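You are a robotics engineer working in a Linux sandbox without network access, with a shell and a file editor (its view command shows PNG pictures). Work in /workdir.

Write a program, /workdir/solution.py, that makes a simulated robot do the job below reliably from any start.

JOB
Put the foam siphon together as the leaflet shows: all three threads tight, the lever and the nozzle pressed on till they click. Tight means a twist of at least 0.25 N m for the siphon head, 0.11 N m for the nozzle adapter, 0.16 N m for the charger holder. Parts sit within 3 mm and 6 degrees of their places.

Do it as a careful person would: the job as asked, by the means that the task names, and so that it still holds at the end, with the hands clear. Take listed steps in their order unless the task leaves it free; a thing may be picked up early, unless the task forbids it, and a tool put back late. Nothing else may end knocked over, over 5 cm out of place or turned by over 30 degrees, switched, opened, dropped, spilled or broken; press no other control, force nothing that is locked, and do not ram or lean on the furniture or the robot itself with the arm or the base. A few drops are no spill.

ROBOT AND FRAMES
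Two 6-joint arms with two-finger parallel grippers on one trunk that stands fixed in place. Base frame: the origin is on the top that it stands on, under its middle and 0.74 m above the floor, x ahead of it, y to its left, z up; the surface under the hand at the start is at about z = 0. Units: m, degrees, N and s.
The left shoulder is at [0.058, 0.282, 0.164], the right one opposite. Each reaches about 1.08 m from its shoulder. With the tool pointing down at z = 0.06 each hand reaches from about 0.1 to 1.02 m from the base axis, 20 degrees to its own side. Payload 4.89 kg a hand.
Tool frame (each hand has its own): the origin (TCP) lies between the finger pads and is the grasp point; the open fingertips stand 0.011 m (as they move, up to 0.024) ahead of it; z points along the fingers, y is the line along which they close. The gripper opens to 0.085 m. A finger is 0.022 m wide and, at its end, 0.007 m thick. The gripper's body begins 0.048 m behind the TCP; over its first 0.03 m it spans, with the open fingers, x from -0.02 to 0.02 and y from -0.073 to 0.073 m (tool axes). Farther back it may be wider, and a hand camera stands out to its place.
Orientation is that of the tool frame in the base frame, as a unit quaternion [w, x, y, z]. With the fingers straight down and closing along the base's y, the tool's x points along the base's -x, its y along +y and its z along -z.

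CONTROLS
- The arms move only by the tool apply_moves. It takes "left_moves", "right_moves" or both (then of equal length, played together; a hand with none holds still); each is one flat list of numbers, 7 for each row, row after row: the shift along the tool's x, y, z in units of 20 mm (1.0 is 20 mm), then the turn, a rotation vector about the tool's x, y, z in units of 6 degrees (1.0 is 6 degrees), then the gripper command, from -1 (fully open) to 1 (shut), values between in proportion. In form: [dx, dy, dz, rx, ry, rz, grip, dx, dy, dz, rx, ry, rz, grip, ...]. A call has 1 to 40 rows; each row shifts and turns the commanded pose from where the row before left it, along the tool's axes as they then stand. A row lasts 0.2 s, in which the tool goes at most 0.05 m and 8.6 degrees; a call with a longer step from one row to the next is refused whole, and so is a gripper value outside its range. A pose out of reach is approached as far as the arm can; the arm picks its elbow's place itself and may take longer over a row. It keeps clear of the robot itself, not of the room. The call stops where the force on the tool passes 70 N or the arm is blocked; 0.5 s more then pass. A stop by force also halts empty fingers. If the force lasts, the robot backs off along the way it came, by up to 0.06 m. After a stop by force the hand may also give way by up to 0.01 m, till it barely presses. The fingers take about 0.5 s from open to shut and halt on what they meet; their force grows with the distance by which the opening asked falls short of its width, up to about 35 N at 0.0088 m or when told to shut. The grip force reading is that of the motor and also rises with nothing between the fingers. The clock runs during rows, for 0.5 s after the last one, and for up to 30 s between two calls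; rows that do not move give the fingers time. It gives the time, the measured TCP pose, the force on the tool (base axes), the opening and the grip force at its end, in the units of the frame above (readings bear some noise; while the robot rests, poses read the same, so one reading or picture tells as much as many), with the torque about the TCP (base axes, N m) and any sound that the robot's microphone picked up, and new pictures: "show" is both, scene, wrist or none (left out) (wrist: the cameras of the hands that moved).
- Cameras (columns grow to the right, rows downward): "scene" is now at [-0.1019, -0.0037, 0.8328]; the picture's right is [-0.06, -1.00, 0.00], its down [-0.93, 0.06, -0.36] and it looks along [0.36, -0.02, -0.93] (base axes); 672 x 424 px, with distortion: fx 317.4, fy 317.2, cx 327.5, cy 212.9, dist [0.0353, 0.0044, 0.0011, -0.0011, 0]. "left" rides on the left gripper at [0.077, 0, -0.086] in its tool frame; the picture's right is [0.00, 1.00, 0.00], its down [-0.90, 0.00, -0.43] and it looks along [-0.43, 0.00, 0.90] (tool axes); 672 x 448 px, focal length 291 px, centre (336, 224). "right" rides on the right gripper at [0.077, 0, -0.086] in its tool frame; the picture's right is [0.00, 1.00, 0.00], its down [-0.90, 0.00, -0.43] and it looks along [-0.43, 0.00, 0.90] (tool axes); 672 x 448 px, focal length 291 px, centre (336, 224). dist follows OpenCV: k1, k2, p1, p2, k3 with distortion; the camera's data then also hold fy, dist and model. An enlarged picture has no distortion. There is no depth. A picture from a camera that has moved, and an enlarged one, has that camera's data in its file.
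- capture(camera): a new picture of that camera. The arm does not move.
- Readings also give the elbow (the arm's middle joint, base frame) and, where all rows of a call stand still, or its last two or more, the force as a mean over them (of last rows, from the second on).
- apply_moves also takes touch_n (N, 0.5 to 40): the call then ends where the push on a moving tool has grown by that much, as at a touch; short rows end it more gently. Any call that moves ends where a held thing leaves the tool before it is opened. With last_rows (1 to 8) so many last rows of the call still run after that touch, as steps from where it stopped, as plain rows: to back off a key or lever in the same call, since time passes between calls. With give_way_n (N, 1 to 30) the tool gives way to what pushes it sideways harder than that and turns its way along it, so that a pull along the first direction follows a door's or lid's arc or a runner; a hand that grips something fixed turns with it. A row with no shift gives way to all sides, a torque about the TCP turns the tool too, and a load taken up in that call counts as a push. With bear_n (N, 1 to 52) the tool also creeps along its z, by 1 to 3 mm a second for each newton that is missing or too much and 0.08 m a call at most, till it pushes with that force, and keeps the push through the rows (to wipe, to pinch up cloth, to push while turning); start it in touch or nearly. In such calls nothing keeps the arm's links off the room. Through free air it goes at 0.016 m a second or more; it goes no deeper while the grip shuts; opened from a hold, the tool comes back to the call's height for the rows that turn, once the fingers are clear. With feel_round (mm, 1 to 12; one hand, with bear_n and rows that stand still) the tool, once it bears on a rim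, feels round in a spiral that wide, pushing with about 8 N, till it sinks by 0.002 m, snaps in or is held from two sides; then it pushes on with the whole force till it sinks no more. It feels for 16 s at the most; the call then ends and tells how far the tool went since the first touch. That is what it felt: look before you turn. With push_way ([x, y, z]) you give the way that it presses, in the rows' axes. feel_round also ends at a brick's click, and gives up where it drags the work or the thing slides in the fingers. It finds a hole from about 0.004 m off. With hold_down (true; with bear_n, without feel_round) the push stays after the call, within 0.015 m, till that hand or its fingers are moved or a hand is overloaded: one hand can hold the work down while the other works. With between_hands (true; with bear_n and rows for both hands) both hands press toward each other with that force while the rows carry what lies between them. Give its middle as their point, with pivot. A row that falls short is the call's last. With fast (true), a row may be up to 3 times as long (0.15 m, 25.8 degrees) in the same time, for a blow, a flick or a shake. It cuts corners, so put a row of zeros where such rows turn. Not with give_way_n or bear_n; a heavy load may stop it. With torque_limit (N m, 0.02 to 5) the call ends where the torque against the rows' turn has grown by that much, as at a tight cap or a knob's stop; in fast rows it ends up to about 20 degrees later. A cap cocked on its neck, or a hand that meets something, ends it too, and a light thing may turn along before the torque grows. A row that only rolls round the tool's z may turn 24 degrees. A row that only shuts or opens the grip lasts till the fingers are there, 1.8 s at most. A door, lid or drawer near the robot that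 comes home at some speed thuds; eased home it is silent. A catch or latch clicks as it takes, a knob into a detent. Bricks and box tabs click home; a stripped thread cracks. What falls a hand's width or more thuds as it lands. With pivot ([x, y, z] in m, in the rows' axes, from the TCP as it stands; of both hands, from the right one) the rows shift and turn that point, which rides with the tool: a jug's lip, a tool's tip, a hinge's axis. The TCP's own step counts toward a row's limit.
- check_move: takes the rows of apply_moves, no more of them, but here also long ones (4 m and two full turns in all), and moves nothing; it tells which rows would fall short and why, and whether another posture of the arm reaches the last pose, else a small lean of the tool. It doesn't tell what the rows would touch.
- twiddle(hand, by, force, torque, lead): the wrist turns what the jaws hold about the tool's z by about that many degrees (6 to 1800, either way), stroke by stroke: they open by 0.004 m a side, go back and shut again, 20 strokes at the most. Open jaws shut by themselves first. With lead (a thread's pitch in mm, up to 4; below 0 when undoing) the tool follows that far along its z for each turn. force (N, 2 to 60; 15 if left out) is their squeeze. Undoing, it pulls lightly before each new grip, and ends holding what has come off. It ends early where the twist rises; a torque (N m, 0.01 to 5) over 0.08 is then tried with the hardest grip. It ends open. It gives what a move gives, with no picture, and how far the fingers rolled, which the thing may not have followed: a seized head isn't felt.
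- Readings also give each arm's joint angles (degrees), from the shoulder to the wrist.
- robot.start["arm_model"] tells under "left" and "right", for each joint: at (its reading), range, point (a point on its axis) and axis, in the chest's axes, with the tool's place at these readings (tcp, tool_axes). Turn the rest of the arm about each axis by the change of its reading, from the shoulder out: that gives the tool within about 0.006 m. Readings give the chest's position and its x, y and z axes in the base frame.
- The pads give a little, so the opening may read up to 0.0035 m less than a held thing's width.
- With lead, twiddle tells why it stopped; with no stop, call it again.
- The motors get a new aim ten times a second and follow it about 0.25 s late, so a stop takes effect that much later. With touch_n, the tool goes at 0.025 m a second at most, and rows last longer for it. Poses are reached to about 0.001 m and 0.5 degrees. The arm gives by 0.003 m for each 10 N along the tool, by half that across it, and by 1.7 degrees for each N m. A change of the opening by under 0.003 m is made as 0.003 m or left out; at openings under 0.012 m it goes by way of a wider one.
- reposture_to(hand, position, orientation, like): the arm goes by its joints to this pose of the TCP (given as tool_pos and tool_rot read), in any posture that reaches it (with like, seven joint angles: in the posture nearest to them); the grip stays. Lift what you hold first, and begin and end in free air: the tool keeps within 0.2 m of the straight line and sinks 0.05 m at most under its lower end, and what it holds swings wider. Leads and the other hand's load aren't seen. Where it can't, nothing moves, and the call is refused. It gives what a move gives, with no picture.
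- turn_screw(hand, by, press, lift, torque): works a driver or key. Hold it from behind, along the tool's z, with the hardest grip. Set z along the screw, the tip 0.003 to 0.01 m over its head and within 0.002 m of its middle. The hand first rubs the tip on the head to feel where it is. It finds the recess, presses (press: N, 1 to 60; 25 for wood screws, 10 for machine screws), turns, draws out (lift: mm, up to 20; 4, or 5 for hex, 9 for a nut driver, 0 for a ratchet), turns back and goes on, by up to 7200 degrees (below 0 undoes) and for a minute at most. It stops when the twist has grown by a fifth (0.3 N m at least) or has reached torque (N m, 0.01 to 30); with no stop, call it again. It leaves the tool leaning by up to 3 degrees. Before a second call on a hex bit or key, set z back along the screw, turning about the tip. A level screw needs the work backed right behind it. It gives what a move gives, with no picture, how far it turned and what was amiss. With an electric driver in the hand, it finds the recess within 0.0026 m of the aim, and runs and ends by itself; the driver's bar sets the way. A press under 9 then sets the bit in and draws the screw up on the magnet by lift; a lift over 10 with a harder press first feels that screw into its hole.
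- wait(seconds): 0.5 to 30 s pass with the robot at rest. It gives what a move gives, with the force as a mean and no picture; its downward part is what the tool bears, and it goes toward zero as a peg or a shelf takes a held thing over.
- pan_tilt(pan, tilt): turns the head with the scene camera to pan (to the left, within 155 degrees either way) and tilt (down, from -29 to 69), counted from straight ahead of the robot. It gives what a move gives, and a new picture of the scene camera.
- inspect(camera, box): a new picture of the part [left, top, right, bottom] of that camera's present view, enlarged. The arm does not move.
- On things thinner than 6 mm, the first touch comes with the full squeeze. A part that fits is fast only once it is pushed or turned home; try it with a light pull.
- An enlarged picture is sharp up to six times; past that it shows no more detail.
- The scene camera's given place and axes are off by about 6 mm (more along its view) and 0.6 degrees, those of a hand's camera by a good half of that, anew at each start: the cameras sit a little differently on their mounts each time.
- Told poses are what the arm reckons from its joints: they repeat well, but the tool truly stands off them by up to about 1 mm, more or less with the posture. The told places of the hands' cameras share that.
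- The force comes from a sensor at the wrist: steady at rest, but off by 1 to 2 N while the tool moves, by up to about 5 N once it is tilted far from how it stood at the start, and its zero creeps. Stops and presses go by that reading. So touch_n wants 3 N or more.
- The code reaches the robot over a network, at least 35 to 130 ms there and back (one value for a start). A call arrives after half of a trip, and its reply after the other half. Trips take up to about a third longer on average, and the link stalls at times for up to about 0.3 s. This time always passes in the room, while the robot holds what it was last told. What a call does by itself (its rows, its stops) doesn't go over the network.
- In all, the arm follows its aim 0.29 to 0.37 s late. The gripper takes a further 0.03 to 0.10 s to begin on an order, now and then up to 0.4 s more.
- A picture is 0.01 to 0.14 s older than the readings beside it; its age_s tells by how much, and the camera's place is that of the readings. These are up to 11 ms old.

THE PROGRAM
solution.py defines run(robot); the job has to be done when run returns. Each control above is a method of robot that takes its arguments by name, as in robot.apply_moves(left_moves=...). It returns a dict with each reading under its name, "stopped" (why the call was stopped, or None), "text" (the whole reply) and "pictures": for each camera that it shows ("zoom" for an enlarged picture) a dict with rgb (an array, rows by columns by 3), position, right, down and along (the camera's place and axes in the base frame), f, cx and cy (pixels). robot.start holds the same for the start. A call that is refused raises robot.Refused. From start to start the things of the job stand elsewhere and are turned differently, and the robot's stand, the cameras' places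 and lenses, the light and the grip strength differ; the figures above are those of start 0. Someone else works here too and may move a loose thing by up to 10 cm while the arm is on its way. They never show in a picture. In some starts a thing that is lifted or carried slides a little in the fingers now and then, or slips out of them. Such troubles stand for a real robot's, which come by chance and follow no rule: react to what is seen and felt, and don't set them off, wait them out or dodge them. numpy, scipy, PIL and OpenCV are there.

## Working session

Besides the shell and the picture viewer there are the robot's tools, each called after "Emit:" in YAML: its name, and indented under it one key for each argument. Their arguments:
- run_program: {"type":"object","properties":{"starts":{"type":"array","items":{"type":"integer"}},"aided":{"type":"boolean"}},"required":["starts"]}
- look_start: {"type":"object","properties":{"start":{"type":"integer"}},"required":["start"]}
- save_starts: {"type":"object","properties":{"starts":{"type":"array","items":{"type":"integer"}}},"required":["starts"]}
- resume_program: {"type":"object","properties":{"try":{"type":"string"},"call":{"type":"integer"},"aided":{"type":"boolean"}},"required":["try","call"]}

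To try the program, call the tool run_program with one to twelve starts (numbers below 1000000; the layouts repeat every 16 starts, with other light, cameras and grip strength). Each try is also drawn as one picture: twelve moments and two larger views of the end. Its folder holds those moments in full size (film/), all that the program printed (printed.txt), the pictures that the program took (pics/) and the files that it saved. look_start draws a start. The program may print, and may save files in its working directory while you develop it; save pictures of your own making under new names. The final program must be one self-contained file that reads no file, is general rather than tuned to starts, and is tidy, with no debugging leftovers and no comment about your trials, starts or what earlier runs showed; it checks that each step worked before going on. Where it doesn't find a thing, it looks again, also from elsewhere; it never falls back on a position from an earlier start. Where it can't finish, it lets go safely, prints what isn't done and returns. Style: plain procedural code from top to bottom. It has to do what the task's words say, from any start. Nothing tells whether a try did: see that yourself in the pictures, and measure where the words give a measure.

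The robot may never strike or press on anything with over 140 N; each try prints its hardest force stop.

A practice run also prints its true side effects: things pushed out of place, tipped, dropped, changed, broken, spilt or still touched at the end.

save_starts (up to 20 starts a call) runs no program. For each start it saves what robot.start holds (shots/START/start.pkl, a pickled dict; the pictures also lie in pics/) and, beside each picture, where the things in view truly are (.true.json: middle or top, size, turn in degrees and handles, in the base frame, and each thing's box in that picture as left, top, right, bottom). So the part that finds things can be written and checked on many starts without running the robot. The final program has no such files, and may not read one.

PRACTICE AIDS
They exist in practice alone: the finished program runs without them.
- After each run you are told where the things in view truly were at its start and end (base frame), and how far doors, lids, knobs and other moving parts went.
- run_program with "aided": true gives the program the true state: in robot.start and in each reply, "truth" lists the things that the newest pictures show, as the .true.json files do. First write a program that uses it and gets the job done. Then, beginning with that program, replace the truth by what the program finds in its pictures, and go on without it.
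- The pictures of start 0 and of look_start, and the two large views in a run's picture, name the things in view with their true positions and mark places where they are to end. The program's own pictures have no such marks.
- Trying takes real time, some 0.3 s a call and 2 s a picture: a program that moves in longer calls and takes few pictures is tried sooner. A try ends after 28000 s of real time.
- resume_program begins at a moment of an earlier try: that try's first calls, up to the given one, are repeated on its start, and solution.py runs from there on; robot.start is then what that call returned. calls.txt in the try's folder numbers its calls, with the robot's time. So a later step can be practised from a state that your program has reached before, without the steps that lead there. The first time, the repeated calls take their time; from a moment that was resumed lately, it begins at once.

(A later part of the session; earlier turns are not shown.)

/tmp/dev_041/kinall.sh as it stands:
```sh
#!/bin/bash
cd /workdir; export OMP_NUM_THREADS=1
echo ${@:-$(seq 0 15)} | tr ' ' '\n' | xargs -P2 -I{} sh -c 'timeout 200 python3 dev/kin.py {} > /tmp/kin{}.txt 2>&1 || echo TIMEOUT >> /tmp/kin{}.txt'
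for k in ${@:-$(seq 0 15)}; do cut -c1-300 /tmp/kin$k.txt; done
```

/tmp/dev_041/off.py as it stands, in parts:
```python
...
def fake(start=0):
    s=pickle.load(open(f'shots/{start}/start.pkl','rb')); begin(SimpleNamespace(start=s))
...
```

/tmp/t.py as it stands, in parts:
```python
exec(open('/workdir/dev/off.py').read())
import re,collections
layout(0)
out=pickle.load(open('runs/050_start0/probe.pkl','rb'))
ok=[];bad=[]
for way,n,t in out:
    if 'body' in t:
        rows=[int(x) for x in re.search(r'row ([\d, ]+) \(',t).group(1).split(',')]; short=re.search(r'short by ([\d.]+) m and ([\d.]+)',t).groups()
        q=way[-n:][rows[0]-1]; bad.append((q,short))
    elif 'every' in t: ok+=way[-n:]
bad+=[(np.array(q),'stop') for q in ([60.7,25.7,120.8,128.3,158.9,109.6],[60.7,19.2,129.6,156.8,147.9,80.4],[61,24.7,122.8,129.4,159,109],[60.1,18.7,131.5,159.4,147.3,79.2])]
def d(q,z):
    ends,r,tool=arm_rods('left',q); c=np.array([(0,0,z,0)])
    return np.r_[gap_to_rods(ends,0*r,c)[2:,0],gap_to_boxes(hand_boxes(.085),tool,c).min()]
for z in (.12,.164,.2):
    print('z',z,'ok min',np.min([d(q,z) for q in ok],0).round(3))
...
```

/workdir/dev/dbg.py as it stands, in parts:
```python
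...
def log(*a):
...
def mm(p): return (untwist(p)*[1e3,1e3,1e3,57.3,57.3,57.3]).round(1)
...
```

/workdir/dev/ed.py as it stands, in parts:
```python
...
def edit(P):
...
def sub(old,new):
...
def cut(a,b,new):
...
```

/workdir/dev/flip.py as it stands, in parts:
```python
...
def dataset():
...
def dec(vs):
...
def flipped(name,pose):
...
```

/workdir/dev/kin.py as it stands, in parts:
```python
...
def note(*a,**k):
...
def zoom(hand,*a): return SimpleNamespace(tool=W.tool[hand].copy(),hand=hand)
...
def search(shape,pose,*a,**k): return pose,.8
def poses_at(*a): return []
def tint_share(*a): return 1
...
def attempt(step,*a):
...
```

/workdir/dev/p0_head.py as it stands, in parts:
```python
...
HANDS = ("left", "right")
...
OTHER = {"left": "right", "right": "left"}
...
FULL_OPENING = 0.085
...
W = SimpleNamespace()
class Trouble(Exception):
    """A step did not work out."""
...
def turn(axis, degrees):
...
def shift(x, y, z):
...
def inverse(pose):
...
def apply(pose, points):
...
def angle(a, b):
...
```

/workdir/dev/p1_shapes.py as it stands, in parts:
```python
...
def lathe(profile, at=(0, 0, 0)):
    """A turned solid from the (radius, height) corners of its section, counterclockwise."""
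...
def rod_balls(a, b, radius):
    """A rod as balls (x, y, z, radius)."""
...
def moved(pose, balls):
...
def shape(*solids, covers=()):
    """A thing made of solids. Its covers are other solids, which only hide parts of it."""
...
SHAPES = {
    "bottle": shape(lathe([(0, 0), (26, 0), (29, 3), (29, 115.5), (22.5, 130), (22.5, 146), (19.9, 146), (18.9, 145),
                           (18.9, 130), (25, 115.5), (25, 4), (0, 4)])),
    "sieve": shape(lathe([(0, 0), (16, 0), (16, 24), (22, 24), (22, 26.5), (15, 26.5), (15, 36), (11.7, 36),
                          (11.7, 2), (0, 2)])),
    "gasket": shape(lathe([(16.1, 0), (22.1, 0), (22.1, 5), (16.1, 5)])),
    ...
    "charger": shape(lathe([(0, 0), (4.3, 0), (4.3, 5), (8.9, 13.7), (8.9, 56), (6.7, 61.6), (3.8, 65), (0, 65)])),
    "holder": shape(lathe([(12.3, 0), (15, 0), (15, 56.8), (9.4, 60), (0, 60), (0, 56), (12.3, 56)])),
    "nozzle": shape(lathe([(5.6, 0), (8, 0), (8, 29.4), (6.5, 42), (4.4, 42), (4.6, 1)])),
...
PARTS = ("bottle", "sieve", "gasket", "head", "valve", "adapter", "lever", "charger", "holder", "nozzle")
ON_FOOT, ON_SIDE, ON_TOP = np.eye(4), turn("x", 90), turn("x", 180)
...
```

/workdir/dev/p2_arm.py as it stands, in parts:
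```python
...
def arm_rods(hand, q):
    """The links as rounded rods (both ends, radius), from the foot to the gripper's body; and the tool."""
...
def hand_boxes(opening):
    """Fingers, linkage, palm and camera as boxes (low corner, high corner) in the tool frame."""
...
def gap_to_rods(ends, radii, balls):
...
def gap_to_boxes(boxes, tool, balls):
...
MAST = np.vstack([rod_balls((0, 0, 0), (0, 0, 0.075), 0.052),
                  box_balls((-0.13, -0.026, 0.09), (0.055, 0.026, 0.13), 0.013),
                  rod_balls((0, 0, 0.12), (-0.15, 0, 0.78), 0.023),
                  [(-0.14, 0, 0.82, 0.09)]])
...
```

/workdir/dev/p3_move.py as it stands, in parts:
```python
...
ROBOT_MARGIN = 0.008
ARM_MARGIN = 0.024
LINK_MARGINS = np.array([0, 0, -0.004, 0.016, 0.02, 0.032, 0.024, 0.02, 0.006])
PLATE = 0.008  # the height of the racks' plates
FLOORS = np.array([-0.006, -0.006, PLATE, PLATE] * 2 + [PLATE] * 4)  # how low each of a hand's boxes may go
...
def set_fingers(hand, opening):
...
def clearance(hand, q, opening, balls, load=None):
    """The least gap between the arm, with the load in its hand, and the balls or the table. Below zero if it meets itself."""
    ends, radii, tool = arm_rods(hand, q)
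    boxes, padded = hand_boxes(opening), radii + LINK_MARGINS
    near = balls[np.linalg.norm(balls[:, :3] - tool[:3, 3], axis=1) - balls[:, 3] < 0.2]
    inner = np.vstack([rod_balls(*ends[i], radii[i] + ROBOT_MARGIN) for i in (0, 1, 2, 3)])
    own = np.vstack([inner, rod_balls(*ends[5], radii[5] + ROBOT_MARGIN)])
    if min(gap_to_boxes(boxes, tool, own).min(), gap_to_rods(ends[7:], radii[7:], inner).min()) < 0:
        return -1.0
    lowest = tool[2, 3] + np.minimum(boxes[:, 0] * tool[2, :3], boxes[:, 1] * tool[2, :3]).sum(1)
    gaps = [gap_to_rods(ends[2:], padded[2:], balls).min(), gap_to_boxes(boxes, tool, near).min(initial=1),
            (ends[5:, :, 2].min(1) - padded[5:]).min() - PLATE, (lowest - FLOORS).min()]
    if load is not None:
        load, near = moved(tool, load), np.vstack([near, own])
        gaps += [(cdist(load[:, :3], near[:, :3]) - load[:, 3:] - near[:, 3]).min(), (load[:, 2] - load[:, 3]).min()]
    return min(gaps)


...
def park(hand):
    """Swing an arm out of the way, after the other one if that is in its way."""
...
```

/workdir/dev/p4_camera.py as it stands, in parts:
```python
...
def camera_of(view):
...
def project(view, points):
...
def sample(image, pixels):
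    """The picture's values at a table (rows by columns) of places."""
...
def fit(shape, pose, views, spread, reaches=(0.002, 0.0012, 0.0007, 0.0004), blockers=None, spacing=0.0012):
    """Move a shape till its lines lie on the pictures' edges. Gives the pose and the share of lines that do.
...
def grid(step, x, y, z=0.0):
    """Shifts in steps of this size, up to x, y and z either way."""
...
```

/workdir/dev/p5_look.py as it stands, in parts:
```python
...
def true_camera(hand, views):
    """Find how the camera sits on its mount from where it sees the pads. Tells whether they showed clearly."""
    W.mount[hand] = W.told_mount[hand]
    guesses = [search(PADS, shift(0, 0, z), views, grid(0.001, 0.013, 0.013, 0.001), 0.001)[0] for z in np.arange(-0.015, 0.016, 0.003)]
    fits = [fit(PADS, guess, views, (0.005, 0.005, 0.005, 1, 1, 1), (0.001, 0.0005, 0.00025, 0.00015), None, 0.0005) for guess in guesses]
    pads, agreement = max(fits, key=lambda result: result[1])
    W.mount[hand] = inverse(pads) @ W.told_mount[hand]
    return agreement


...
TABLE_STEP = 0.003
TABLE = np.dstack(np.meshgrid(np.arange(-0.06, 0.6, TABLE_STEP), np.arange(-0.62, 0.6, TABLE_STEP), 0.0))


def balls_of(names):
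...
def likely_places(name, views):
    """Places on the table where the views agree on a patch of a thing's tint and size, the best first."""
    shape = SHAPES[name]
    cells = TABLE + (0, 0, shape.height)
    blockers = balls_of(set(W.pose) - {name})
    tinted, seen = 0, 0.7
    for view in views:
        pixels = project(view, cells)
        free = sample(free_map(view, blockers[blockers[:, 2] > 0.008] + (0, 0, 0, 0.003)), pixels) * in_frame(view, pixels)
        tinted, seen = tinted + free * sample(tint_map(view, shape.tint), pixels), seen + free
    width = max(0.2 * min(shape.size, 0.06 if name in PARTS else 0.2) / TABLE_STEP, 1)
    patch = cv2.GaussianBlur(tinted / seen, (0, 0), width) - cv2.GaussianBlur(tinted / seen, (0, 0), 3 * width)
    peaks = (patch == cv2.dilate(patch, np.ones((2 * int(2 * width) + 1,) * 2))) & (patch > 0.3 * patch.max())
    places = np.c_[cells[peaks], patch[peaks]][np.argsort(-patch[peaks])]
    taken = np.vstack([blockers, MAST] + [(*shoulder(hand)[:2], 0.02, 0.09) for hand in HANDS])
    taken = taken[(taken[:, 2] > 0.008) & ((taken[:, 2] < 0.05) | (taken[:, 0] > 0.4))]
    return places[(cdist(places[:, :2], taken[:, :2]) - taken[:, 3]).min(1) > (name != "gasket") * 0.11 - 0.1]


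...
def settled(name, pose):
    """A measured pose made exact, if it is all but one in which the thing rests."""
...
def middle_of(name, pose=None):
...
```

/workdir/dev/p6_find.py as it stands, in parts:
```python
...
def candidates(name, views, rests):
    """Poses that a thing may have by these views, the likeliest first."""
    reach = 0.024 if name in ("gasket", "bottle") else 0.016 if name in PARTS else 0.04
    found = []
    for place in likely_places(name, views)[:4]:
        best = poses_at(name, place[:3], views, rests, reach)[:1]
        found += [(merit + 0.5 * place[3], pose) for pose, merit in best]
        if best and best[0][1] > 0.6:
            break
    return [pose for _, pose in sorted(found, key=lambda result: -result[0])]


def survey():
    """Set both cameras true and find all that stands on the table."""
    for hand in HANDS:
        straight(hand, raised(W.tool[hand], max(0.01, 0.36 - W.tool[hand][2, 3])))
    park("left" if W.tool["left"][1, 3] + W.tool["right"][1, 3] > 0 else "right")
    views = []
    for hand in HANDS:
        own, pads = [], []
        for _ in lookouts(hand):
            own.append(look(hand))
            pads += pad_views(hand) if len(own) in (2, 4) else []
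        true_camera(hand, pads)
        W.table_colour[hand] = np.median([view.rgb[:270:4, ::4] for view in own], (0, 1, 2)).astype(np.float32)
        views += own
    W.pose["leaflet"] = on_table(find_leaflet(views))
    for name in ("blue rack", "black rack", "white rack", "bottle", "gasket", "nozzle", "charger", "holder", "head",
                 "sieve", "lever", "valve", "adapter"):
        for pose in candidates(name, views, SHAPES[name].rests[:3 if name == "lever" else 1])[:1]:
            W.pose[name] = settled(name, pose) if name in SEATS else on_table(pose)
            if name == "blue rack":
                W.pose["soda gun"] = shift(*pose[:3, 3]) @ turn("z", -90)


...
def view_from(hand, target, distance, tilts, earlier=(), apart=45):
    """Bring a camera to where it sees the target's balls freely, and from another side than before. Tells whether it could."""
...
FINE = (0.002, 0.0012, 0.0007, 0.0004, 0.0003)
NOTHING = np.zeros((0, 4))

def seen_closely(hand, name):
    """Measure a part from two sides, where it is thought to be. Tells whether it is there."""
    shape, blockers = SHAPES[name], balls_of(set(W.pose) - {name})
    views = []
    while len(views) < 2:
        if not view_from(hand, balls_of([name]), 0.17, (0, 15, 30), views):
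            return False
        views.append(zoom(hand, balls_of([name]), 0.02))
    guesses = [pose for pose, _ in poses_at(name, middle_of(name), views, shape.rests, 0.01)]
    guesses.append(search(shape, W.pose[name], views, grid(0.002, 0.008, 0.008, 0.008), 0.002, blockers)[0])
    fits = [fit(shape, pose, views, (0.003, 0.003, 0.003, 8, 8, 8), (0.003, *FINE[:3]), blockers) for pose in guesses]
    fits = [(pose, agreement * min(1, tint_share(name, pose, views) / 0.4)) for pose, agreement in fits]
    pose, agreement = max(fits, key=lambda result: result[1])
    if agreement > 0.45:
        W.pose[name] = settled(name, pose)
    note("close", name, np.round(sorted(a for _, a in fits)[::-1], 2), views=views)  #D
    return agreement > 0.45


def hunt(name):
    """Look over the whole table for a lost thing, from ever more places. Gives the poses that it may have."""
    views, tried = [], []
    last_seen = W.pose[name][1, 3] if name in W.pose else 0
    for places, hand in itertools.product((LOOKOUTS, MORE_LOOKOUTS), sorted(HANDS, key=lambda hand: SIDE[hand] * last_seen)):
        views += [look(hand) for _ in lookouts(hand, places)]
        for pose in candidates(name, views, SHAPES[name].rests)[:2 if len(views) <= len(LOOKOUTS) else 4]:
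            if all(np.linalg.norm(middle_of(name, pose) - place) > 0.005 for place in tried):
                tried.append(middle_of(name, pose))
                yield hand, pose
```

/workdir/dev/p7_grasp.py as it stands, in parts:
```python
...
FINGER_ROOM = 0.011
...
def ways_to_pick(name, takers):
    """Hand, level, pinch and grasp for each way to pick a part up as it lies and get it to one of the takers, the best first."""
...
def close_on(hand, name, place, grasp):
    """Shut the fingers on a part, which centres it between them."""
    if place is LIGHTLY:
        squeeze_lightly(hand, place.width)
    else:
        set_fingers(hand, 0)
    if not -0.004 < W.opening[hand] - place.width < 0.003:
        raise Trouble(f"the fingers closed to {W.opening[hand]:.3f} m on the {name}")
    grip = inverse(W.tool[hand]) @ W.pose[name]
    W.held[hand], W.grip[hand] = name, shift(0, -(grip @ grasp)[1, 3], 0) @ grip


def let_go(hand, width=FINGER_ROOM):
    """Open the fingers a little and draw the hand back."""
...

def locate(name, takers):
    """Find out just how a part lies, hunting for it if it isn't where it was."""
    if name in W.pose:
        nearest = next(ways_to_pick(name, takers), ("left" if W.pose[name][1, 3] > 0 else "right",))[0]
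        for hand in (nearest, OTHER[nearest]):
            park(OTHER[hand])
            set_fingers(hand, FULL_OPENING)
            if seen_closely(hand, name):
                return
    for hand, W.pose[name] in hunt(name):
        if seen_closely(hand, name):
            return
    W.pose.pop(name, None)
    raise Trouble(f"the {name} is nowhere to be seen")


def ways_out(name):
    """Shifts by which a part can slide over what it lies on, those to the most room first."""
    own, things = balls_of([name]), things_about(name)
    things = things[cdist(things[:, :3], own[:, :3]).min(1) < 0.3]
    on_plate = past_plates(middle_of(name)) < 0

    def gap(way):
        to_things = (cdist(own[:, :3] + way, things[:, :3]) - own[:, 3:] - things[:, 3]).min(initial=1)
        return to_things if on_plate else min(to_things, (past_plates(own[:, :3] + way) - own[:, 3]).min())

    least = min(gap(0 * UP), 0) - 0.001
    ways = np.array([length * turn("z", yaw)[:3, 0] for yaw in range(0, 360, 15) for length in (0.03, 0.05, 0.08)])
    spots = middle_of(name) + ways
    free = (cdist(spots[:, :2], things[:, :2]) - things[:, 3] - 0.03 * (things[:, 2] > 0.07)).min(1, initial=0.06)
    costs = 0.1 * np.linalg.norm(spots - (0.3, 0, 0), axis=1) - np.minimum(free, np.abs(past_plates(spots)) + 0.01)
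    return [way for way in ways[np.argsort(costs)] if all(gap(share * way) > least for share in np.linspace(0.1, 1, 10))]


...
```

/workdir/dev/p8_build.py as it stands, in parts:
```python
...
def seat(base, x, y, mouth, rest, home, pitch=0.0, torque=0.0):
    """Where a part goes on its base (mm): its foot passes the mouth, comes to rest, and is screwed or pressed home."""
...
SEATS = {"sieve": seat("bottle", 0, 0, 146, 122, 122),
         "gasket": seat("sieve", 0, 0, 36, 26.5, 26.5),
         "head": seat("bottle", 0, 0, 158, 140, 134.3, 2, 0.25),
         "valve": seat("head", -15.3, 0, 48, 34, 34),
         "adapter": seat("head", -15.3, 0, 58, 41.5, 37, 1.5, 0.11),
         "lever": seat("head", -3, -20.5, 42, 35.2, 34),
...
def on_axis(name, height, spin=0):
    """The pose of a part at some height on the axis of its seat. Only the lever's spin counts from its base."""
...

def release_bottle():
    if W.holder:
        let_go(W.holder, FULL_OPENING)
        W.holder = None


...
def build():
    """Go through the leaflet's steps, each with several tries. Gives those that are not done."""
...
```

```bash
cd /workdir; cat >> /tmp/t.py <<'EOF'
print()
def e(q):
    ends,r,tool=arm_rods('left',q); own=[rod_balls(*ends[i],r[i]) for i in range(9)]; B=hand_boxes(.085)
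    return [gap_to_boxes(B[-1:],tool,own[5]).min(),gap_to_boxes(B[:-1],tool,own[5]).min(),gap_to_boxes(B,tool,own[6]).min(),gap_to_rods(ends[8:],r[8:],own[5]).min(),gap_to_rods(ends[2:],r[2:],MAST).min(),gap_to_boxes(B,tool,MAST).min(),gap_to_boxes(B,tool,np.vstack(own[:4])).min()]
E=np.array([e(q) for q in ok])
for q,s in bad: print(np.round(e(q),3),q.round(),s)
for k in (0,1,3,4):
    print('ok sorted by',k)
    for i in np.argsort(E[:,k])[:6]: print(E[i].round(3),ok[i].round())
EOF
python3 /tmp/t.py | tail -38
```

```text
[ 0.139  0.06   0.057  0.063 -0.041  0.027  0.162] [ 81.  -0. 125.  89. 122. 100.] ('0.014', '4.0')
[ 0.108  0.027  0.026  0.04  -0.007  0.071  0.155] [ 84.  -9. 134.  98. 145. 109.] ('0.014', '11.0')
[0.097 0.03  0.025 0.035 0.045 0.134 0.403] [  91.   31.   89.  103.  149. -167.] ('0.111', '33.0')
[0.058 0.019 0.012 0.035 0.121 0.171 0.278] [ 54.  13. 130. 141. 149.  39.] ('0.003', '4.0')
[0.069 0.014 0.006 0.032 0.047 0.293 0.414] [ 69.  44.  75. 121. 153.  65.] ('0.053', '8.0')
[0.088 0.02  0.019 0.026 0.077 0.185 0.328] [ 61.  26. 121. 128. 159. 110.] stop
[0.087 0.024 0.022 0.037 0.074 0.139 0.312] [ 61.  19. 130. 157. 148.  80.] stop
[0.088 0.021 0.02  0.026 0.072 0.177 0.316] [ 61.  25. 123. 129. 159. 109.] stop
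[0.087 0.025 0.022 0.037 0.074 0.136 0.302] [ 60.  19. 132. 159. 147.  79.] stop
ok sorted by 0
[0.013 0.052 0.011 0.045 0.051 0.148 0.377] [ 73.  24. 107. 147. 140. -10.]
[0.021 0.069 0.018 0.055 0.122 0.169 0.214] [ 60. -13. 123.  99. 131. -68.]
[0.023 0.035 0.018 0.034 0.054 0.2   0.35 ] [ 85.  39.  67.  82. 151.  10.]
[0.025 0.087 0.024 0.061 0.147 0.196 0.224] [ 55. -14. 121.  98. 124. -51.]
[0.028 0.072 0.025 0.057 0.093 0.105 0.186] [ 60.  -5. 136. 119. 128. -71.]
[0.028 0.089 0.027 0.063 0.125 0.135 0.202] [ 56.  -7. 132. 115. 122. -55.]
ok sorted by 1
[0.112 0.017 0.015 0.035 0.045 0.089 0.384] [ 81.  40.  91.  86. 149. 136.]
[0.044 0.023 0.014 0.032 0.061 0.175 0.406] [ 76.  37.  96. 162. 152.  28.]
[0.109 0.024 0.023 0.039 0.068 0.077 0.211] [ 65.   9. 124.  90. 145. 113.]
[0.12  0.029 0.028 0.046 0.095 0.117 0.368] [ 73.  31.  94.  88. 139. 119.]
[0.059 0.03  0.029 0.041 0.051 0.141 0.212] [  69.  -12.  128.  101.  144. -102.]
[0.124 0.031 0.028 0.045 0.039 0.099 0.159] [ 64.  15. 128.  89. 140. 140.]
ok sorted by 3
[0.044 0.023 0.014 0.032 0.061 0.175 0.406] [ 76.  37.  96. 162. 152.  28.]
[0.023 0.035 0.018 0.034 0.054 0.2   0.35 ] [ 85.  39.  67.  82. 151.  10.]
[0.04  0.031 0.03  0.035 0.03  0.137 0.413] [ 83.  43.  90. 116. 150. -86.]
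[0.112 0.017 0.015 0.035 0.045 0.089 0.384] [ 81.  40.  91.  86. 149. 136.]
[0.109 0.024 0.023 0.039 0.068 0.077 0.211] [ 65.   9. 124.  90. 145. 113.]
[0.059 0.03  0.029 0.041 0.051 0.141 0.212] [  69.  -12.  128.  101.  144. -102.]
ok sorted by 4
[0.1   0.102 0.07  0.073 0.011 0.069 0.108] [ 80. -14. 134.  91. 108.   6.]
[0.074 0.13  0.068 0.076 0.017 0.012 0.222] [ 64.   8. 140. 144. 100. -55.]
[0.096 0.05  0.049 0.054 0.018 0.015 0.227] [  78.   23.  150.  214.  131. -139.]
[0.132 0.048 0.047 0.057 0.019 0.014 0.212] [ 85. -20. 127. 109. 128. 106.]
[0.2   0.144 0.084 0.074 0.022 0.018 0.318] [ 62.  16. 134. 165.  72. 164.]
[0.166 0.103 0.093 0.065 0.024 0.044 0.345] [ 73.  13. 137. 213.  98.  87.]
```

```bash
cd /workdir; cat > /tmp/t.py <<'EOF'
exec(open('/workdir/dev/flip.py').read())
fake(0)
old=SHAPES['holder']
S={'old':old,'new':shape(lathe([(12.6,0),(13.7,0),(14.5,1.5),(14.6,56.8),(9.4,60),(0,60),(0,56),(12.6,56)])),
 'new2':shape(lathe([(12.6,0),(13.7,0),(14.5,1.5),(14.5,51),(14.8,52),(14.8,56.8),(10,60),(0,60),(0,56),(12.6,56)]))}
R={}
for run,n,tag,pose,mount,vs in dataset():
    if tag[1]!='holder' or tag[0]=='close' or run in('049_start18','049_start19') or (run=='049_start17' and n>726): continue
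    dec(vs); W.pose,W.mount=pose,mount; B=balls_of(set(pose)-{'holder'}) if tag[0]=='hover' else NOTHING
    sp=(0.0015,)*3+(1,1,1) if tag[0]!='meet' else (0.003,)*3+(4,4,4)
    R.setdefault(tag[0],[]).append([fit(s,pose['holder'],vs,sp,FINE if tag[0]!='meet' else (.003,.002,.0012),B)[1] for s in S.values()])
for k,v in R.items(): print(k,len(v),np.mean(v,0).round(2),np.percentile(v,10,axis=0).round(2),np.min(v,0).round(2))
EOF
python3 /tmp/t.py; cat dev/ed.py
```

```text
hover 23 [0.61 0.69 0.64] [0.53 0.6  0.56] [0.49 0.57 0.53]
load 83 [0.55 0.54 0.5 ] [0.46 0.46 0.43] [0.37 0.4  0.37]
meet 21 [0.81 0.8  0.78] [0.75 0.73 0.71] [0.7  0.71 0.67]
import os; os.chdir('/workdir')
def edit(P):
    global s,path
    path='dev/'+[f for f in sorted(os.listdir('dev')) if f.startswith(P)][0]; s=open(path).read()
def sub(old,new):
    global s
    assert s.count(old)==1,(s.count(old),old); s=s.replace(old,new); open(path,'w').write(s)
def cut(a,b,new):
    global s
    assert s.count(a)==1,(s.count(a),a)
    i=s.index(a); j=s.index(b,i+1) if b else len(s); s=s[:i]+new+s[j:]; open(path,'w').write(s)
```

```bash
cd /workdir; mkdir -p dev/old/v049; cp dev/p*.py dev/old/v049/; cat > /tmp/e.py <<'EOF'
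exec(open('/workdir/dev/ed.py').read())
edit('p1')
sub('''lathe([(12.3, 0), (15, 0), (15, 56.8), (9.4, 60), (0, 60), (0, 56), (12.3, 56)])''',
    '''lathe([(12.6, 0), (13.7, 0), (14.5, 1.5), (14.7, 56.8), (9.4, 60), (0, 60), (0, 56), (12.6, 56)])''')
edit('p3')
sub('''rod_balls(*ends[5], radii[5] + ROBOT_MARGIN)])''','''rod_balls(*ends[5], radii[5] + FOREARM_MARGIN)])''')
sub('''ARM_MARGIN = 0.024
''','''ARM_MARGIN = 0.024
FOREARM_MARGIN = 0.028
''')
edit('p5')
sub('''TABLE = np.dstack(np.meshgrid(np.arange(-0.06, 0.6, TABLE_STEP), np.arange(-0.62, 0.6, TABLE_STEP), 0.0))
''','')
sub('''    """Places on the table where the views agree on a patch of a thing's tint and size, the best first."""
    shape = SHAPES[name]
    cells = TABLE + (0, 0, shape.height)
''','''    """Places on the table where the views agree on a patch of a thing's tint and size, the best first.

    After a mishap, fainter patches count too, and so does the strip between the leaflet and the wall.
    """
    shape, far = SHAPES[name], 0.7 if W.tries else 0.6
    cells = np.dstack(np.meshgrid(np.arange(-0.06, far, TABLE_STEP), np.arange(-0.62, 0.6, TABLE_STEP), shape.height))
''')
sub('''    peaks = (patch == cv2.dilate(patch, np.ones((2 * int(2 * width) + 1,) * 2))) & (patch > 0.3 * patch.max())
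''','''    peaks = patch == cv2.dilate(patch, np.ones((2 * int(2 * width) + 1,) * 2))
    peaks &= patch > 0.3 * patch.max() / (1 + W.tries)
''')
edit('p6')
sub('''likely_places(name, views)[:4]:''','''likely_places(name, views)[:4 + 2 * W.tries]:''')
sub('''        true_camera(hand, pads)
''','''        true_camera(hand, pads)
''')
cut('def seen_closely','def hunt','''def mouth_merit(pose, views):
    """How well the views bear out the holder's mouth where this pose has it: as a dark bore in a lighter rim."""
    ring, merit = np.array([[turn("z", spin)[:3, 0] for spin in range(0, 360, 15)]]), 0
    for view in views:
        if angle(camera_of(view)[:3, 3] - pose[:3, 3], -pose[:3, 2]) < 80:
            bore, rim = (np.median(sample(view.rgb, project(view, apply(pose, r * ring)))) + 5 for r in (0.008, 0.0132))
            merit += 0.3 * np.clip(np.log(rim / bore) - 0.8, -0.5, 0.5)
    return merit


def best_pose(name, views):
    """The pose near the expected one that matches close views of a part best, and how well it does."""
    shape, blockers = SHAPES[name], balls_of(set(W.pose) - {name})

    def fitted(guess):
        pose, agreement = fit(shape, guess, views, (0.003, 0.003, 0.003, 8, 8, 8), (0.003, *FINE[:3]), blockers)
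        return pose, agreement * min(1, tint_share(name, pose, views) / 0.4)

    guesses = [pose for pose, _ in poses_at(name, middle_of(name), views, shape.rests, 0.01)]
    guesses += [W.pose[name], search(shape, W.pose[name], views, grid(0.002, 0.008, 0.008, 0.008), 0.002, blockers)[0]]
    best = max(map(fitted, guesses), key=lambda result: result[1])
    if name != "holder":
        return best
    other_way_round = fitted(best[0] @ shift(*2 * shape.middle) @ ON_TOP)
    return max(best, other_way_round, key=lambda result: result[1] + mouth_merit(result[0], views))


def seen_closely(hand, name):
    """Measure a part from two sides, where it is thought to be. Tells whether it is there."""
    views = []
    while len(views) < 2:
        if not view_from(hand, balls_of([name]), 0.17, (0, 15, 30), views):
            return False
        views.append(zoom(hand, balls_of([name]), 0.02))
    pose, agreement = best_pose(name, views)
    if agreement > 0.45:
        W.pose[name] = settled(name, pose)
    note("close", name, round(agreement, 2), views=views)  #D
    return agreement > 0.45


''')
edit('p7')
cut('def locate','def ways_out','''def whereabouts(name, takers):
    """Hands and poses with which to look for a part: where it was, all over the table, and in its seat.

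    The seat comes first if the part may have dropped into it.
    """
    def from_both_hands(poses):
        for W.pose[name] in poses:
            pose = W.pose[name]
            nearest = next(ways_to_pick(name, takers), ("left" if pose[1, 3] > 0 else "right",))[0]
            for hand in (nearest, OTHER[nearest]):
                park(OTHER[hand])
                set_fingers(hand, FULL_OPENING)
                yield hand, pose

    last = [W.pose[name]] if name in W.pose else []
    seated = [on_axis(name, SEATS[name].rest)] if name in SEATS and W.tries else []
    near = [seat for seat in seated for pose in last if np.linalg.norm((seat - pose)[:2, 3]) < 0.06]
    return itertools.chain(from_both_hands(near + last), hunt(name), from_both_hands(seated))


def locate(name, takers):
    """Find out just how a part lies."""
    for hand, W.pose[name] in whereabouts(name, takers):
        if seen_closely(hand, name):
            return
    W.pose.pop(name, None)
    raise Trouble(f"the {name} is nowhere to be seen")


''')
sub('''    if not -0.004 < W.opening[hand] - place.width < 0.003:
        raise Trouble(f"the fingers closed to {W.opening[hand]:.3f} m on the {name}")
''','''    width = W.opening[hand]
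    if not -0.004 < width - place.width < 0.003:
        let_go(hand, max(place.width - width, 0) + FINGER_ROOM)
        raise Trouble(f"the fingers closed to {width:.3f} m on the {name}")
''')
EOF
python3 /tmp/e.py; grep -n "TABLE\b" dev/*.py | grep -v "^dev/p"; cat > /tmp/t.py <<'EOF'
exec(open('/workdir/dev/flip.py').read())
fake(0)
WRONG={('049_start18',n) for n in(519,575,619,664,709)}|{('049_start19',n) for n in (564,573,583,594,653)}
for run,n,tag,pose,mount,vs in dataset():
    if tag!=('close','holder') or (run=='049_start17' and n>730): continue
    dec(vs); p=flipped('holder',pose['holder']) if (run,n) in WRONG else pose['holder']
    W.table_colour=pickle.load(open(f'runs/{run}/state_sieve.pkl','rb'))[2]['table_colour']
    W.pose=dict(pose); W.mount=mount; W.pose['holder']=flipped('holder',p) if n%2 else p
    q,a=best_pose('holder',vs)
    o,b=fit(SHAPES['holder'],flipped('holder',q),vs,(0.003, 0.003, 0.003, 8, 8, 8), (0.003, *FINE[:3]),balls_of(set(pose)-{'holder'}))
    print(run,n,round(a,2),round(angle(q[:3,2],p[:3,2])),'margin',round(a+mouth_merit(q,vs)-b-mouth_merit(o,vs),2),(middle_of('holder',settled('holder',q))*1000).round(1))
# bare bottle: is a sieve seen in it?
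for d in sorted(glob.glob('runs/049_start*')):
    W.table_colour=pickle.load(open(f'{d}/state_sieve.pkl','rb'))[2]['table_colour']
    n,tag,pose,built,mount,vs=[e for e in pickle.load(open(d+'/views.pkl','rb')) if e[1]==('siphon',2)][0]
    dec(vs); W.pose,W.mount,W.built=dict(pose),mount,built
    for v in vs: v.robot=np.vstack([v.robot,moved(v.tool@inverse(vs[-1].tool)@pose['sieve'],SHAPES['sieve'].balls)])
    W.pose['sieve']=on_axis('sieve',.122); q,a=best_pose('sieve',vs); print(d,'bare bottle',round(a,2),mm(inverse(W.pose['sieve'])@q))
EOF
export OMP_NUM_THREADS=1; time python3 /tmp/t.py
```

```text
044_start0 497 0.88 1 margin 0.39 [160.8  53.2  14.7]
044_start3 504 0.8 1 margin 0.51 [228.8  95.9  14.7]
044_start4 478 0.78 4 margin 0.37 [ 401.6 -170.4   22.7]
044_start4 496 0.77 0 margin 0.18 [ 442.2 -259.8   15.7]
044_start5 490 0.84 1 margin 0.28 [252.7 -57.9  22.7]
046_start10 525 0.77 0 margin 0.28 [109.9  77.6  14.7]
046_start11 548 0.79 0 margin 0.23 [ 268.3 -112.1   22.7]
046_start12 511 0.82 0 margin 0.34 [237.3 115.3  14.7]
046_start13 563 0.8 0 margin 0.28 [ 98.6 -47.6  14.7]
046_start6 498 0.85 1 margin 0.3 [122.7 137.6  15.5]
046_start7 492 0.82 0 margin 0.35 [247.7 -66.4  23.9]
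046_start8 667 0.55 1 margin 0.24 [ 156.7 -272.3   22.7]
049_start15 538 0.83 2 margin 0.29 [ 268.6 -166.4   22.7]
049_start16 487 0.89 1 margin 0.5 [160.5  53.6  14.7]
049_start17 704 0.79 1 margin 0.47 [131.9  87.3  15.4]
049_start18 519 0.75 2 margin 0.28 [  83.4 -106.7   14.7]
049_start18 575 0.67 1 margin 0.29 [ 378.9 -220.4   30. ]
049_start18 619 0.66 0 margin 0.25 [ 379.  -220.5   30. ]
049_start18 664 0.65 1 margin 0.26 [ 380.8 -220.6   30. ]
049_start18 709 0.66 1 margin 0.3 [ 378.3 -220.3   30. ]
049_start18 754 0.73 0 margin 0.31 [ 379.2 -217.7   30. ]
049_start18 809 0.69 1 margin 0.5 [322.1   6.3 216.8]
049_start19 564 0.74 3 margin 0.24 [229.1  95.9  14.7]
049_start19 573 0.74 3 margin 0.22 [229.   95.8  14.7]
049_start19 583 0.73 3 margin 0.19 [229.2  95.8  14.7]
049_start19 594 0.83 3 margin 0.24 [228.6  95.8  16.2]
049_start19 653 0.68 0 margin 0.2 [240.8 120.4  30. ]
049_start19 697 0.74 1 margin 0.38 [241.1 119.3  30. ]
049_start20 478 0.85 1 margin 0.38 [ 400.8 -170.6   23.7]
049_start20 498 0.79 1 margin 0.34 [ 377.5 -281.6   15.8]
049_start21 582 0.86 0 margin 0.18 [253.8 -57.8  23.9]
049_start21 603 0.74 1 margin 0.22 [ 344.4 -257.    14.7]
049_start24 528 0.78 1 margin 0.25 [ 157.4 -273.1   24.6]
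049_start25 494 0.73 1 margin 0.45 [ 296.2 -414.3   14.7]
049_start26 528 0.75 1 margin 0.17 [110.6  78.   18.3]
049_start27 556 0.84 1 margin 0.3 [ 268.7 -112.1   23.8]
runs/049_start14 bare bottle 0.31 [ -28.68    5.27 -103.93   57.91   39.85   57.5 ]
runs/049_start15 bare bottle 0.88 [ -0.38   7.7  -95.23  46.13 -10.98  -8.63]
runs/049_start16 bare bottle 0.78 [  -5.87   -6.35 -106.84    0.13    1.26   -0.16]
runs/049_start17 bare bottle 0.79 [  -5.22   -7.54 -109.03   -1.02    0.57    3.35]
runs/049_start18 bare bottle 0.82 [ -15.08    0.56 -100.61   30.69   16.32   54.65]
runs/049_start19 bare bottle 0.48 [-24.9    5.37 -99.88  60.28  36.91  53.41]
runs/049_start20 bare bottle 0.72 [ -0.06  10.12 -99.44  73.18   1.03   0.59]
runs/049_start21 bare bottle 0.84 [  -6.4    -3.72 -109.88    2.86   -0.74    0.89]
runs/049_start24 bare bottle 0.74 [  -6.6    -3.15 -109.37    3.46    0.33   -2.53]
runs/049_start25 bare bottle 0.71 [ -25.75   -5.63 -110.04   46.07   30.36   57.81]
runs/049_start26 bare bottle 0.9 [  -6.21   -4.38 -114.38   -0.61   -0.49    0.01]
runs/049_start27 bare bottle 0.79 [  -7.84   -9.47 -108.99   -6.36    5.47    5.14]
real	0m41.562s
user	0m40.560s
sys	0m0.512s
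```

```bash
cd /workdir; cat > /tmp/e.py <<'EOF'
exec(open('/workdir/dev/ed.py').read())
edit('p6')
sub('''    guesses = [pose for pose, _ in poses_at(name, middle_of(name), views, shape.rests, 0.01)]
    guesses += [W.pose[name], search(shape, W.pose[name], views, grid(0.002, 0.008, 0.008, 0.008), 0.002, blockers)[0]]
''','''    guesses = [W.pose[name], search(shape, W.pose[name], views, grid(0.002, 0.008, 0.008, 0.008), 0.002, blockers)[0]]
    if middle_of(name)[2] < 0.1:
        guesses += [pose for pose, _ in poses_at(name, middle_of(name), views, shape.rests, 0.01)]
''')
edit('p7')
sub("from_both_hands(near + last)","from_both_hands(near or last)")
EOF
python3 /tmp/e.py; python3 - <<'EOF'
s=open('/tmp/t.py').read()
i=s.index('for run,n,tag'); j=s.index('# bare')
open('/tmp/t.py','w').write(s[:i]+s[j:])
EOF
export OMP_NUM_THREADS=1; time python3 /tmp/t.py
```

```text
runs/049_start14 bare bottle 0.07 [ 1.51 -4.32  0.05  0.09 -4.17 -0.37]
runs/049_start15 bare bottle 0.52 [-0.25 -1.24  1.49 -1.96  0.39 -0.66]
runs/049_start16 bare bottle 0.46 [ 0.24 -0.65  1.16 -0.47 -0.62 -0.09]
runs/049_start17 bare bottle 0.33 [-0.14 -0.25  0.29  0.57  0.61 -0.23]
runs/049_start18 bare bottle 0.44 [-0.17 -0.94  1.98 -1.07  0.53 -0.22]
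runs/049_start19 bare bottle 0.47 [ 0.22  0.52 -0.64  2.24 -0.55 -0.1 ]
runs/049_start20 bare bottle 0.31 [-0.52 -0.78  1.27 -0.61  1.08 -1.14]
runs/049_start21 bare bottle 0.4 [-1.39 -1.21  1.77 -1.25  1.62 -0.38]
runs/049_start24 bare bottle 0.42 [-0.18 -0.75  1.44 -0.96  0.04 -0.79]
runs/049_start25 bare bottle 0.51 [ 3.17 -2.95  4.47 -6.77 -7.96 -0.07]
runs/049_start26 bare bottle 0.53 [-0.25 -1.15  2.99 -1.95 -0.34 -0.61]
runs/049_start27 bare bottle 0.43 [-0.13 -0.93  0.79 -0.93  0.55  0.02]
real	0m2.801s
user	0m2.622s
sys	0m0.142s
```

```bash
cd /workdir; cat > /tmp/e.py <<'EOF'
exec(open('/workdir/dev/ed.py').read())
edit('p6')
sub('''    if agreement > 0.45:
        W.pose[name] = settled(name, pose)
    note("close", name, round(agreement, 2), views=views)  #D
    return agreement > 0.45
''','''    found = agreement > (0.45 if middle_of(name)[2] < 0.1 else 0.55)
    if found:
        W.pose[name] = settled(name, pose)
    note("close", name, round(agreement, 2), views=views)  #D
    return found
''')
sub('''        true_camera(hand, pads)
''','''        if len(pads) < 2 or true_camera(hand, pads) < 0.3:
            raise Trouble(f"the {hand} camera can't be set true")
''')
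edit('p5')
sub('''Tells whether they showed clearly."""''','''Gives how clearly they showed."""''')
sub('''    return agreement

''','''    note("pads", hand, round(agreement, 2))  #D
    return agreement

''')
edit('p7')
sub('''        let_go(hand, max(place.width - width, 0) + FINGER_ROOM)
''','''        let_go(hand, max(place.width - width, 0) + FINGER_ROOM)
        del W.pose[name]
''')
edit('p8')
sub('''    release_bottle()
    for hand in HANDS:
        if W.held[hand]:''','''    attempt(release_bottle)
    for hand in HANDS:
        if W.held[hand]:''')
sub('''    survey()
    undone = build()
''','''    undone = build() if any(attempt(survey) for _ in range(3)) else PARTS
''')
EOF
python3 /tmp/e.py; cat > /tmp/t.py <<'EOF'
exec(open('/workdir/dev/off.py').read())
note=lambda *a,**k:None
for k in range(16):
    d=glob.glob(f'runs/00[89]_start{k}')[0]; V,pads,t=pickle.load(open(d+'/out.pkl','rb')); fake(k); r=[]
    for h in HANDS:
        for v in pads[h]: v.tool=np.eye(4)
        r.append(round(true_camera(h,pads[h]),2))
    print(k,r,end='; ',flush=True)
EOF
export OMP_NUM_THREADS=1; (time python3 /tmp/t.py) 2>&1 | tail -5; cat dev/kinall.sh; cat dev/kin.py | head -90
```

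```text
0 [np.float64(0.66), np.float64(0.58)]; 1 [np.float64(0.66), np.float64(0.64)]; 2 [np.float64(0.66), np.float64(0.61)]; 3 [np.float64(0.68), np.float64(0.62)]; 4 [np.float64(0.63), np.float64(0.57)]; 5 [np.float64(0.6), np.float64(0.63)]; 6 [np.float64(0.69), np.float64(0.61)]; 7 [np.float64(0.66), np.float64(0.62)]; 8 [np.float64(0.67), np.float64(0.59)]; 9 [np.float64(0.64), np.float64(0.59)]; 10 [np.float64(0.67), np.float64(0.63)]; 11 [np.float64(0.67), np.float64(0.6)]; 12 [np.float64(0.66), np.float64(0.63)]; 13 [np.float64(0.64), np.float64(0.62)]; 14 [np.float64(0.66), np.float64(0.58)]; 15 [np.float64(0.65), np.float64(0.6)]; 
real	0m45.052s
user	0m44.215s
sys	0m0.782s
#!/bin/bash
cd /workdir; export OMP_NUM_THREADS=1
echo ${@:-$(seq 0 15)} | tr ' ' '\n' | xargs -P2 -I{} sh -c 'timeout 300 python3 dev/kin.py {} > /tmp/kin{}.txt 2>&1 || echo TIMEOUT >> /tmp/kin{}.txt'
for k in ${@:-$(seq 0 15)}; do cut -c1-${W:-300} /tmp/kin$k.txt; done | head -60
# kinematic dry run of the planning logic on cached layouts (no pictures)
exec(open('/workdir/dev/off.py').read())
import traceback
D=SimpleNamespace(last=None); K=SimpleNamespace(width={h:0 for h in HANDS},clock=0,calls=0,out=[],twist=0)
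def extra(): return ''
def note(*a,**k):
    if a[0] in("way","plan","laid","spots","drag"): K.out.append(' '.join(map(str,a[:1]+a[2:] if a[0]=='plan' else a)))
class Fake:
    Refused=ZeroDivisionError
    def __init__(s): s.T=dict(W.tool); s.o=dict(W.opening); s.q=dict(W.q)
    def reply(s,stopped=None):
        r={'stopped':stopped,'heard':'snap'}
        for h in HANDS:
            x,y,z,w=Rotation.from_matrix(s.T[h][:3,:3]).as_quat()
            r.update({h+'_tool_rot':[w,x,y,z],h+'_tool_pos':s.T[h][:3,3],h+'_joint angles':np.insert(s.q[h],2,0),h+'_opening':s.o[h],h+'_gripper_force':1.7,h+'_moment':[0,0,K.twist],h+'_contact_force':[0,0,0]})
        return r
    def apply_moves(s,**a):
        K.calls+=1
        for h in HANDS:
            if h+'_moves' in a:
                rows=np.reshape(a[h+'_moves'],(-1,7)); assert 0<len(rows)<=40,len(rows)
                for r in rows:
                    assert np.linalg.norm(r[:3])<=2.5 and (np.linalg.norm(r[3:6])<=8.6/6 or (abs(r[3:5]).max()<1e-6 and abs(r[5])<=4.0001)),r
                    s.T[h]=s.T[h]@twist(np.r_[r[:3]*.02,np.radians(r[3:6]*6)]); LOWEST[:]-=4; HIGHEST[:]+=4; q=joints_for(h,s.T[h]); LOWEST[:]+=4; HIGHEST[:]-=4
                    if q is None: K.out.append('!!UNREACH '+'<'.join(f.name for f in traceback.extract_stack()[-4:-8:-1])) if 'UNREACH' not in ''.join(K.out[-1:]) else 0
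                    else: s.q[h]=q
                    asked=(1-r[6])/2*.085
                    if asked>K.width[h]+.002 and s.o[h]<=K.width[h]: K.width[h]=0
                    s.o[h]=max(asked,K.width[h])
                K.clock+=.2*len(rows)+.5
        return s.reply()
def zoom(hand,*a): return SimpleNamespace(tool=W.tool[hand].copy(),hand=hand)
def fit(shape,pose,*a,**k): return pose,.8
def search(shape,pose,*a,**k): return pose,.8
def poses_at(*a): return []
def tint_share(*a): return 1
def check_load(hand): pass
def siphon_seen(*a): return True
def truth_here(*a): pass
def seen_seated(hand,name):
    siphon_views(hand)
    if name=='head' and height_of(name)<.135: W.pose[name]=W.pose[name]@turn('z',K.spin)
    return True
_close_on,_hold_bottle,_screw,_put_in,_roll=close_on,hold_bottle,screw,put_in,roll
def close_on(hand,name,place,grasp): K.width[hand]=place.width; _close_on(hand,name,place,grasp)
def hold_bottle(hand,pose):
    reach_in(hand,pose,.05); K.width[hand]=.057; _hold_bottle(hand,pose)
def roll(hand,degrees,rate,drop=0,**o):
    K.width[hand]=K.w; r=_roll(hand,degrees,rate,drop,**o)
    if rate==8: W.reply['stopped']='torque'
    K.twist=1. if rate==2.5 else 0; W.reply[hand+'_moment'][2]=K.twist
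    return r
def screw(hand,name): K.w=PINCHES[name][0].width; K.twist=0; _screw(hand,name)
def put_in(name,plan): _put_in(name,plan)
def attempt(step,*a):
    try: step(*a)
    except Trouble as e: K.out.append(f'!!{e}'); return False
    return True
_travel=travel
def travel(hand,goal):
    try: _travel(hand,goal)
    except Trouble:
        b,l=obstacles(hand),load_of(hand); q=joints_for(hand,goal)
        K.out.append(f"[{traceback.extract_stack()[-2].name}:{traceback.extract_stack()[-2].line[:30]} goal {room(hand,goal,W.opening[hand],b,l)*1000:.0f} here {clearance(hand,W.q[hand],W.opening[hand],b,l)*1000:.0f} q{W.q[hand].round()}->{None if q is None else q.round()} other{W.q[OTHER[hand]].round()}]")
        raise
def snapped(n,p):
    m=middle_of(n,p); r=min(SHAPES[n].rests[:3 if n=='lever' else 1],key=lambda r:angle(p[:3,:3]@r[2,:3],UP))
    if len(SHAPES[n].solids)==1 and abs(r[2,2])<.1: return set_down(n,shift(*m)@turn('z',heading(p[:3,2])+90)@ON_SIDE@shift(*-SHAPES[n].middle))
    up=p[:3,:3]@r[2,:3]; return set_down(n,shift(*m)@twist(np.r_[0,0,0,unit(np.cross(up,UP))*np.radians(angle(up,UP))])@shift(*-m)@p)
def dry(k,seed=0,change=None):
    t=layout(k); W.dice=np.random.default_rng(seed); K.spin=W.dice.uniform(0,360)
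    for n in list(W.pose): W.pose[n]=snapped(n,W.pose[n]) if n in SEATS else on_table(W.pose[n]) if n!='soda gun' else W.pose[n]
    if change: change()
    W.robot=Fake(); K.clock=K.calls=0; K.width={h:0 for h in HANDS}
    print('layout',k,W.pose['bottle'][:2,3])
    for name in PARTS:
        K.out=[]; t0=time.time(); c=K.clock
        for W.tries in range(2):
            if attempt(stand_bottle) if name=='bottle' else attempt(add_part,name): break
            clear_hands()
        else:
            W.held=dict.fromkeys(HANDS); W.asked=dict.fromkeys(HANDS,.085); K.width={h:0 for h in HANDS}
            if name not in W.built: W.built.append(name)
            W.pose[name]=on_axis(name,SEATS[name].home)
        if '!!' in ''.join(K.out) or 'V' in os.environ or (' -1 ' in ''.join(K.out) and name!='gasket') or time.time()-t0>20: print(f'  {name} {time.time()-t0:.0f}s sim{K.clock-c:.0f}:','; '.join(K.out),flush=True)
if __name__=='__main__':
    for k in sys.argv[1:]:
        try: dry(int(k))
        except Exception as e: print("EXC",repr(e)[:100],traceback.extract_tb(e.__traceback__)[-2:])
```

```bash
cd /workdir; cat > /tmp/e.py <<'EOF'
exec(open('/workdir/dev/ed.py').read())
edit('p6')
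sub("true_camera(hand, pads) < 0.3:","true_camera(hand, pads) < 0.35:")
edit('p7')
sub('''        let_go(hand, max(place.width - width, 0) + FINGER_ROOM)
        del W.pose[name]
''','''        del W.pose[name]
        let_go(hand, max(place.width - width, 0) + FINGER_ROOM)
''')
EOF
python3 /tmp/e.py; sed -n '60,68p;724,733p' runs/049_start14/calls.txt | cut -c1-100 | head -9; sed -n '724,733p' runs/049_start17/calls.txt | cut -c1-100; W=300 dev/kinall.sh
```

```text
60 127.5 s inspect
61 129.2 s apply_moves
62 130.2 s apply_moves
63 130.3 s inspect
64 139.3 s apply_moves
65 145.3 s apply_moves
66 147.3 s apply_moves
67 155.0 s apply_moves
68 156.3 s apply_moves
724 1618.2 s apply_moves
725 1618.3 s inspect
726 1622.2 s apply_moves
727 1622.3 s inspect
728 1631.0 s apply_moves
729 1632.3 s apply_moves
730 1640.9 s apply_moves
731 1643.6 s apply_moves
732 1652.7 s apply_moves
733 1654.4 s apply_moves
layout 0 [0.2948 0.043 ]
  nozzle 5s sim115: way right -1 15 42; laid nozzle [ 0.18 -0.1   0.  ]; way right 1 0 16; plan left 210 True
layout 1 [0.3243 0.1074]
  adapter 6s sim175: way right -1 30 21; laid adapter [0.18 0.04 0.  ]; way right 1 0 21; plan left 320 True
EXC AttributeError("'types.SimpleNamespace' object has no attribute 'rgb'") [<FrameSummary file dev/p6_find.py, line 107 in mouth_merit>, <FrameSummary file dev/p6_find.py, line 107 in <genexpr>>]
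layout 2 [0.3076 0.015 ]
  adapter 6s sim164: way left -1 30 36; laid adapter [ 0.38 -0.22  0.  ]; way left 1 0 21; plan right 40 True
layout 3 [0.1246 0.1003]
  bottle 21s sim47: spots [[0.18, -0.04], [0.18, -0.02], [0.18, 0.0]]; way right -1 0 45; laid bottle [ 0.18 -0.04  0.  ]
  valve 7s sim101: way left -1 45 12; laid valve [0.3  0.18 0.  ]; way right 0 0 12; plan right 0 False
layout 4 [0.2978 0.0496]
EXC AttributeError("'types.SimpleNamespace' object has no attribute 'rgb'") [<FrameSummary file dev/p6_find.py, line 107 in mouth_merit>, <FrameSummary file dev/p6_find.py, line 107 in <genexpr>>]
layout 5 [ 0.3838 -0.0796]
EXC AttributeError("'types.SimpleNamespace' object has no attribute 'rgb'") [<FrameSummary file dev/p6_find.py, line 107 in mouth_merit>, <FrameSummary file dev/p6_find.py, line 107 in <genexpr>>]
layout 6 [0.2236 0.0365]
EXC AttributeError("'types.SimpleNamespace' object has no attribute 'rgb'") [<FrameSummary file dev/p6_find.py, line 107 in mouth_merit>, <FrameSummary file dev/p6_find.py, line 107 in <genexpr>>]
layout 7 [0.2717 0.0553]
layout 8 [ 0.3066 -0.0488]
  adapter 7s sim214: way left -1 18 21; laid adapter [0.18 0.1  0.  ]; way right 1 0 21; plan left 180 True
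EXC AttributeError("'types.SimpleNamespace' object has no attribute 'rgb'") [<FrameSummary file dev/p6_find.py, line 107 in mouth_merit>, <FrameSummary file dev/p6_find.py, line 107 in <genexpr>>]
layout 9 [0.1317 0.098 ]
  bottle 15s sim44: spots [[0.4, 0.16], [0.4, 0.18], [0.4, 0.2]]; way right -1 0 45; laid bottle [0.4  0.16 0.  ]
EXC AttributeError("'types.SimpleNamespace' object has no attribute 'rgb'") [<FrameSummary file dev/p6_find.py, line 107 in mouth_merit>, <FrameSummary file dev/p6_find.py, line 107 in <genexpr>>]
layout 10 [0.0256 0.1708]
  bottle 36s sim45: spots [[0.36, -0.16], [0.3, -0.16], [0.32, -0.16]]; way left -1 0 45; laid bottle [ 0.36 -0.16  0.  ]
EXC AttributeError("'types.SimpleNamespace' object has no attribute 'rgb'") [<FrameSummary file dev/p6_find.py, line 107 in mouth_merit>, <FrameSummary file dev/p6_find.py, line 107 in <genexpr>>]
layout 11 [ 0.1381 -0.1412]
  bottle 18s sim44: spots [[0.26, 0.0], [0.26, 0.02], [0.24, 0.04]]; way left -1 0 45; laid bottle [0.26 0.   0.  ]
  adapter 7s sim193: way right -1 15 21; laid adapter [ 0.38 -0.28  0.  ]; way left 1 0 21; plan right 220 True
  lever 4s sim158: way right -1 0 16; laid lever [ 0.36 -0.28  0.  ]; way left 1 0 4; plan right 0 True
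layout 12 [0.0593 0.1247]
  bottle 26s sim42: spots [[0.34, 0.08], [0.3, -0.16], [0.28, -0.16]]; way left -1 0 45; laid bottle [0.34 0.08 0.  ]
  lever 3s sim136: way left -1 61 16; laid lever [0.42 0.32 0.  ]; way right 1 0 4; plan left 0 True
EXC AttributeError("'types.SimpleNamespace' object has no attribute 'rgb'") [<FrameSummary file dev/p6_find.py, line 107 in mouth_merit>, <FrameSummary file dev/p6_find.py, line 107 in <genexpr>>]
layout 13 [0.1153 0.0833]
  bottle 26s sim45: spots [[0.4, 0.02], [0.4, 0.0], [0.4, 0.04]]; way right -1 0 45; laid bottle [0.4  0.02 0.  ]
EXC AttributeError("'types.SimpleNamespace' object has no attribute 'rgb'") [<FrameSummary file dev/p6_find.py, line 107 in mouth_merit>, <FrameSummary file dev/p6_find.py, line 107 in <genexpr>>]
layout 14 [0.3908 0.0449]
EXC AttributeError("'types.SimpleNamespace' object has no attribute 'rgb'") [<FrameSummary file dev/p6_find.py, line 107 in mouth_merit>, <FrameSummary file dev/p6_find.py, line 107 in <genexpr>>]
layout 15 [0.3918 0.0745]
  lever 3s sim117: way right -1 0 16; laid lever [0.22 0.04 0.  ]; way right 1 0 4; plan left 0 True
```

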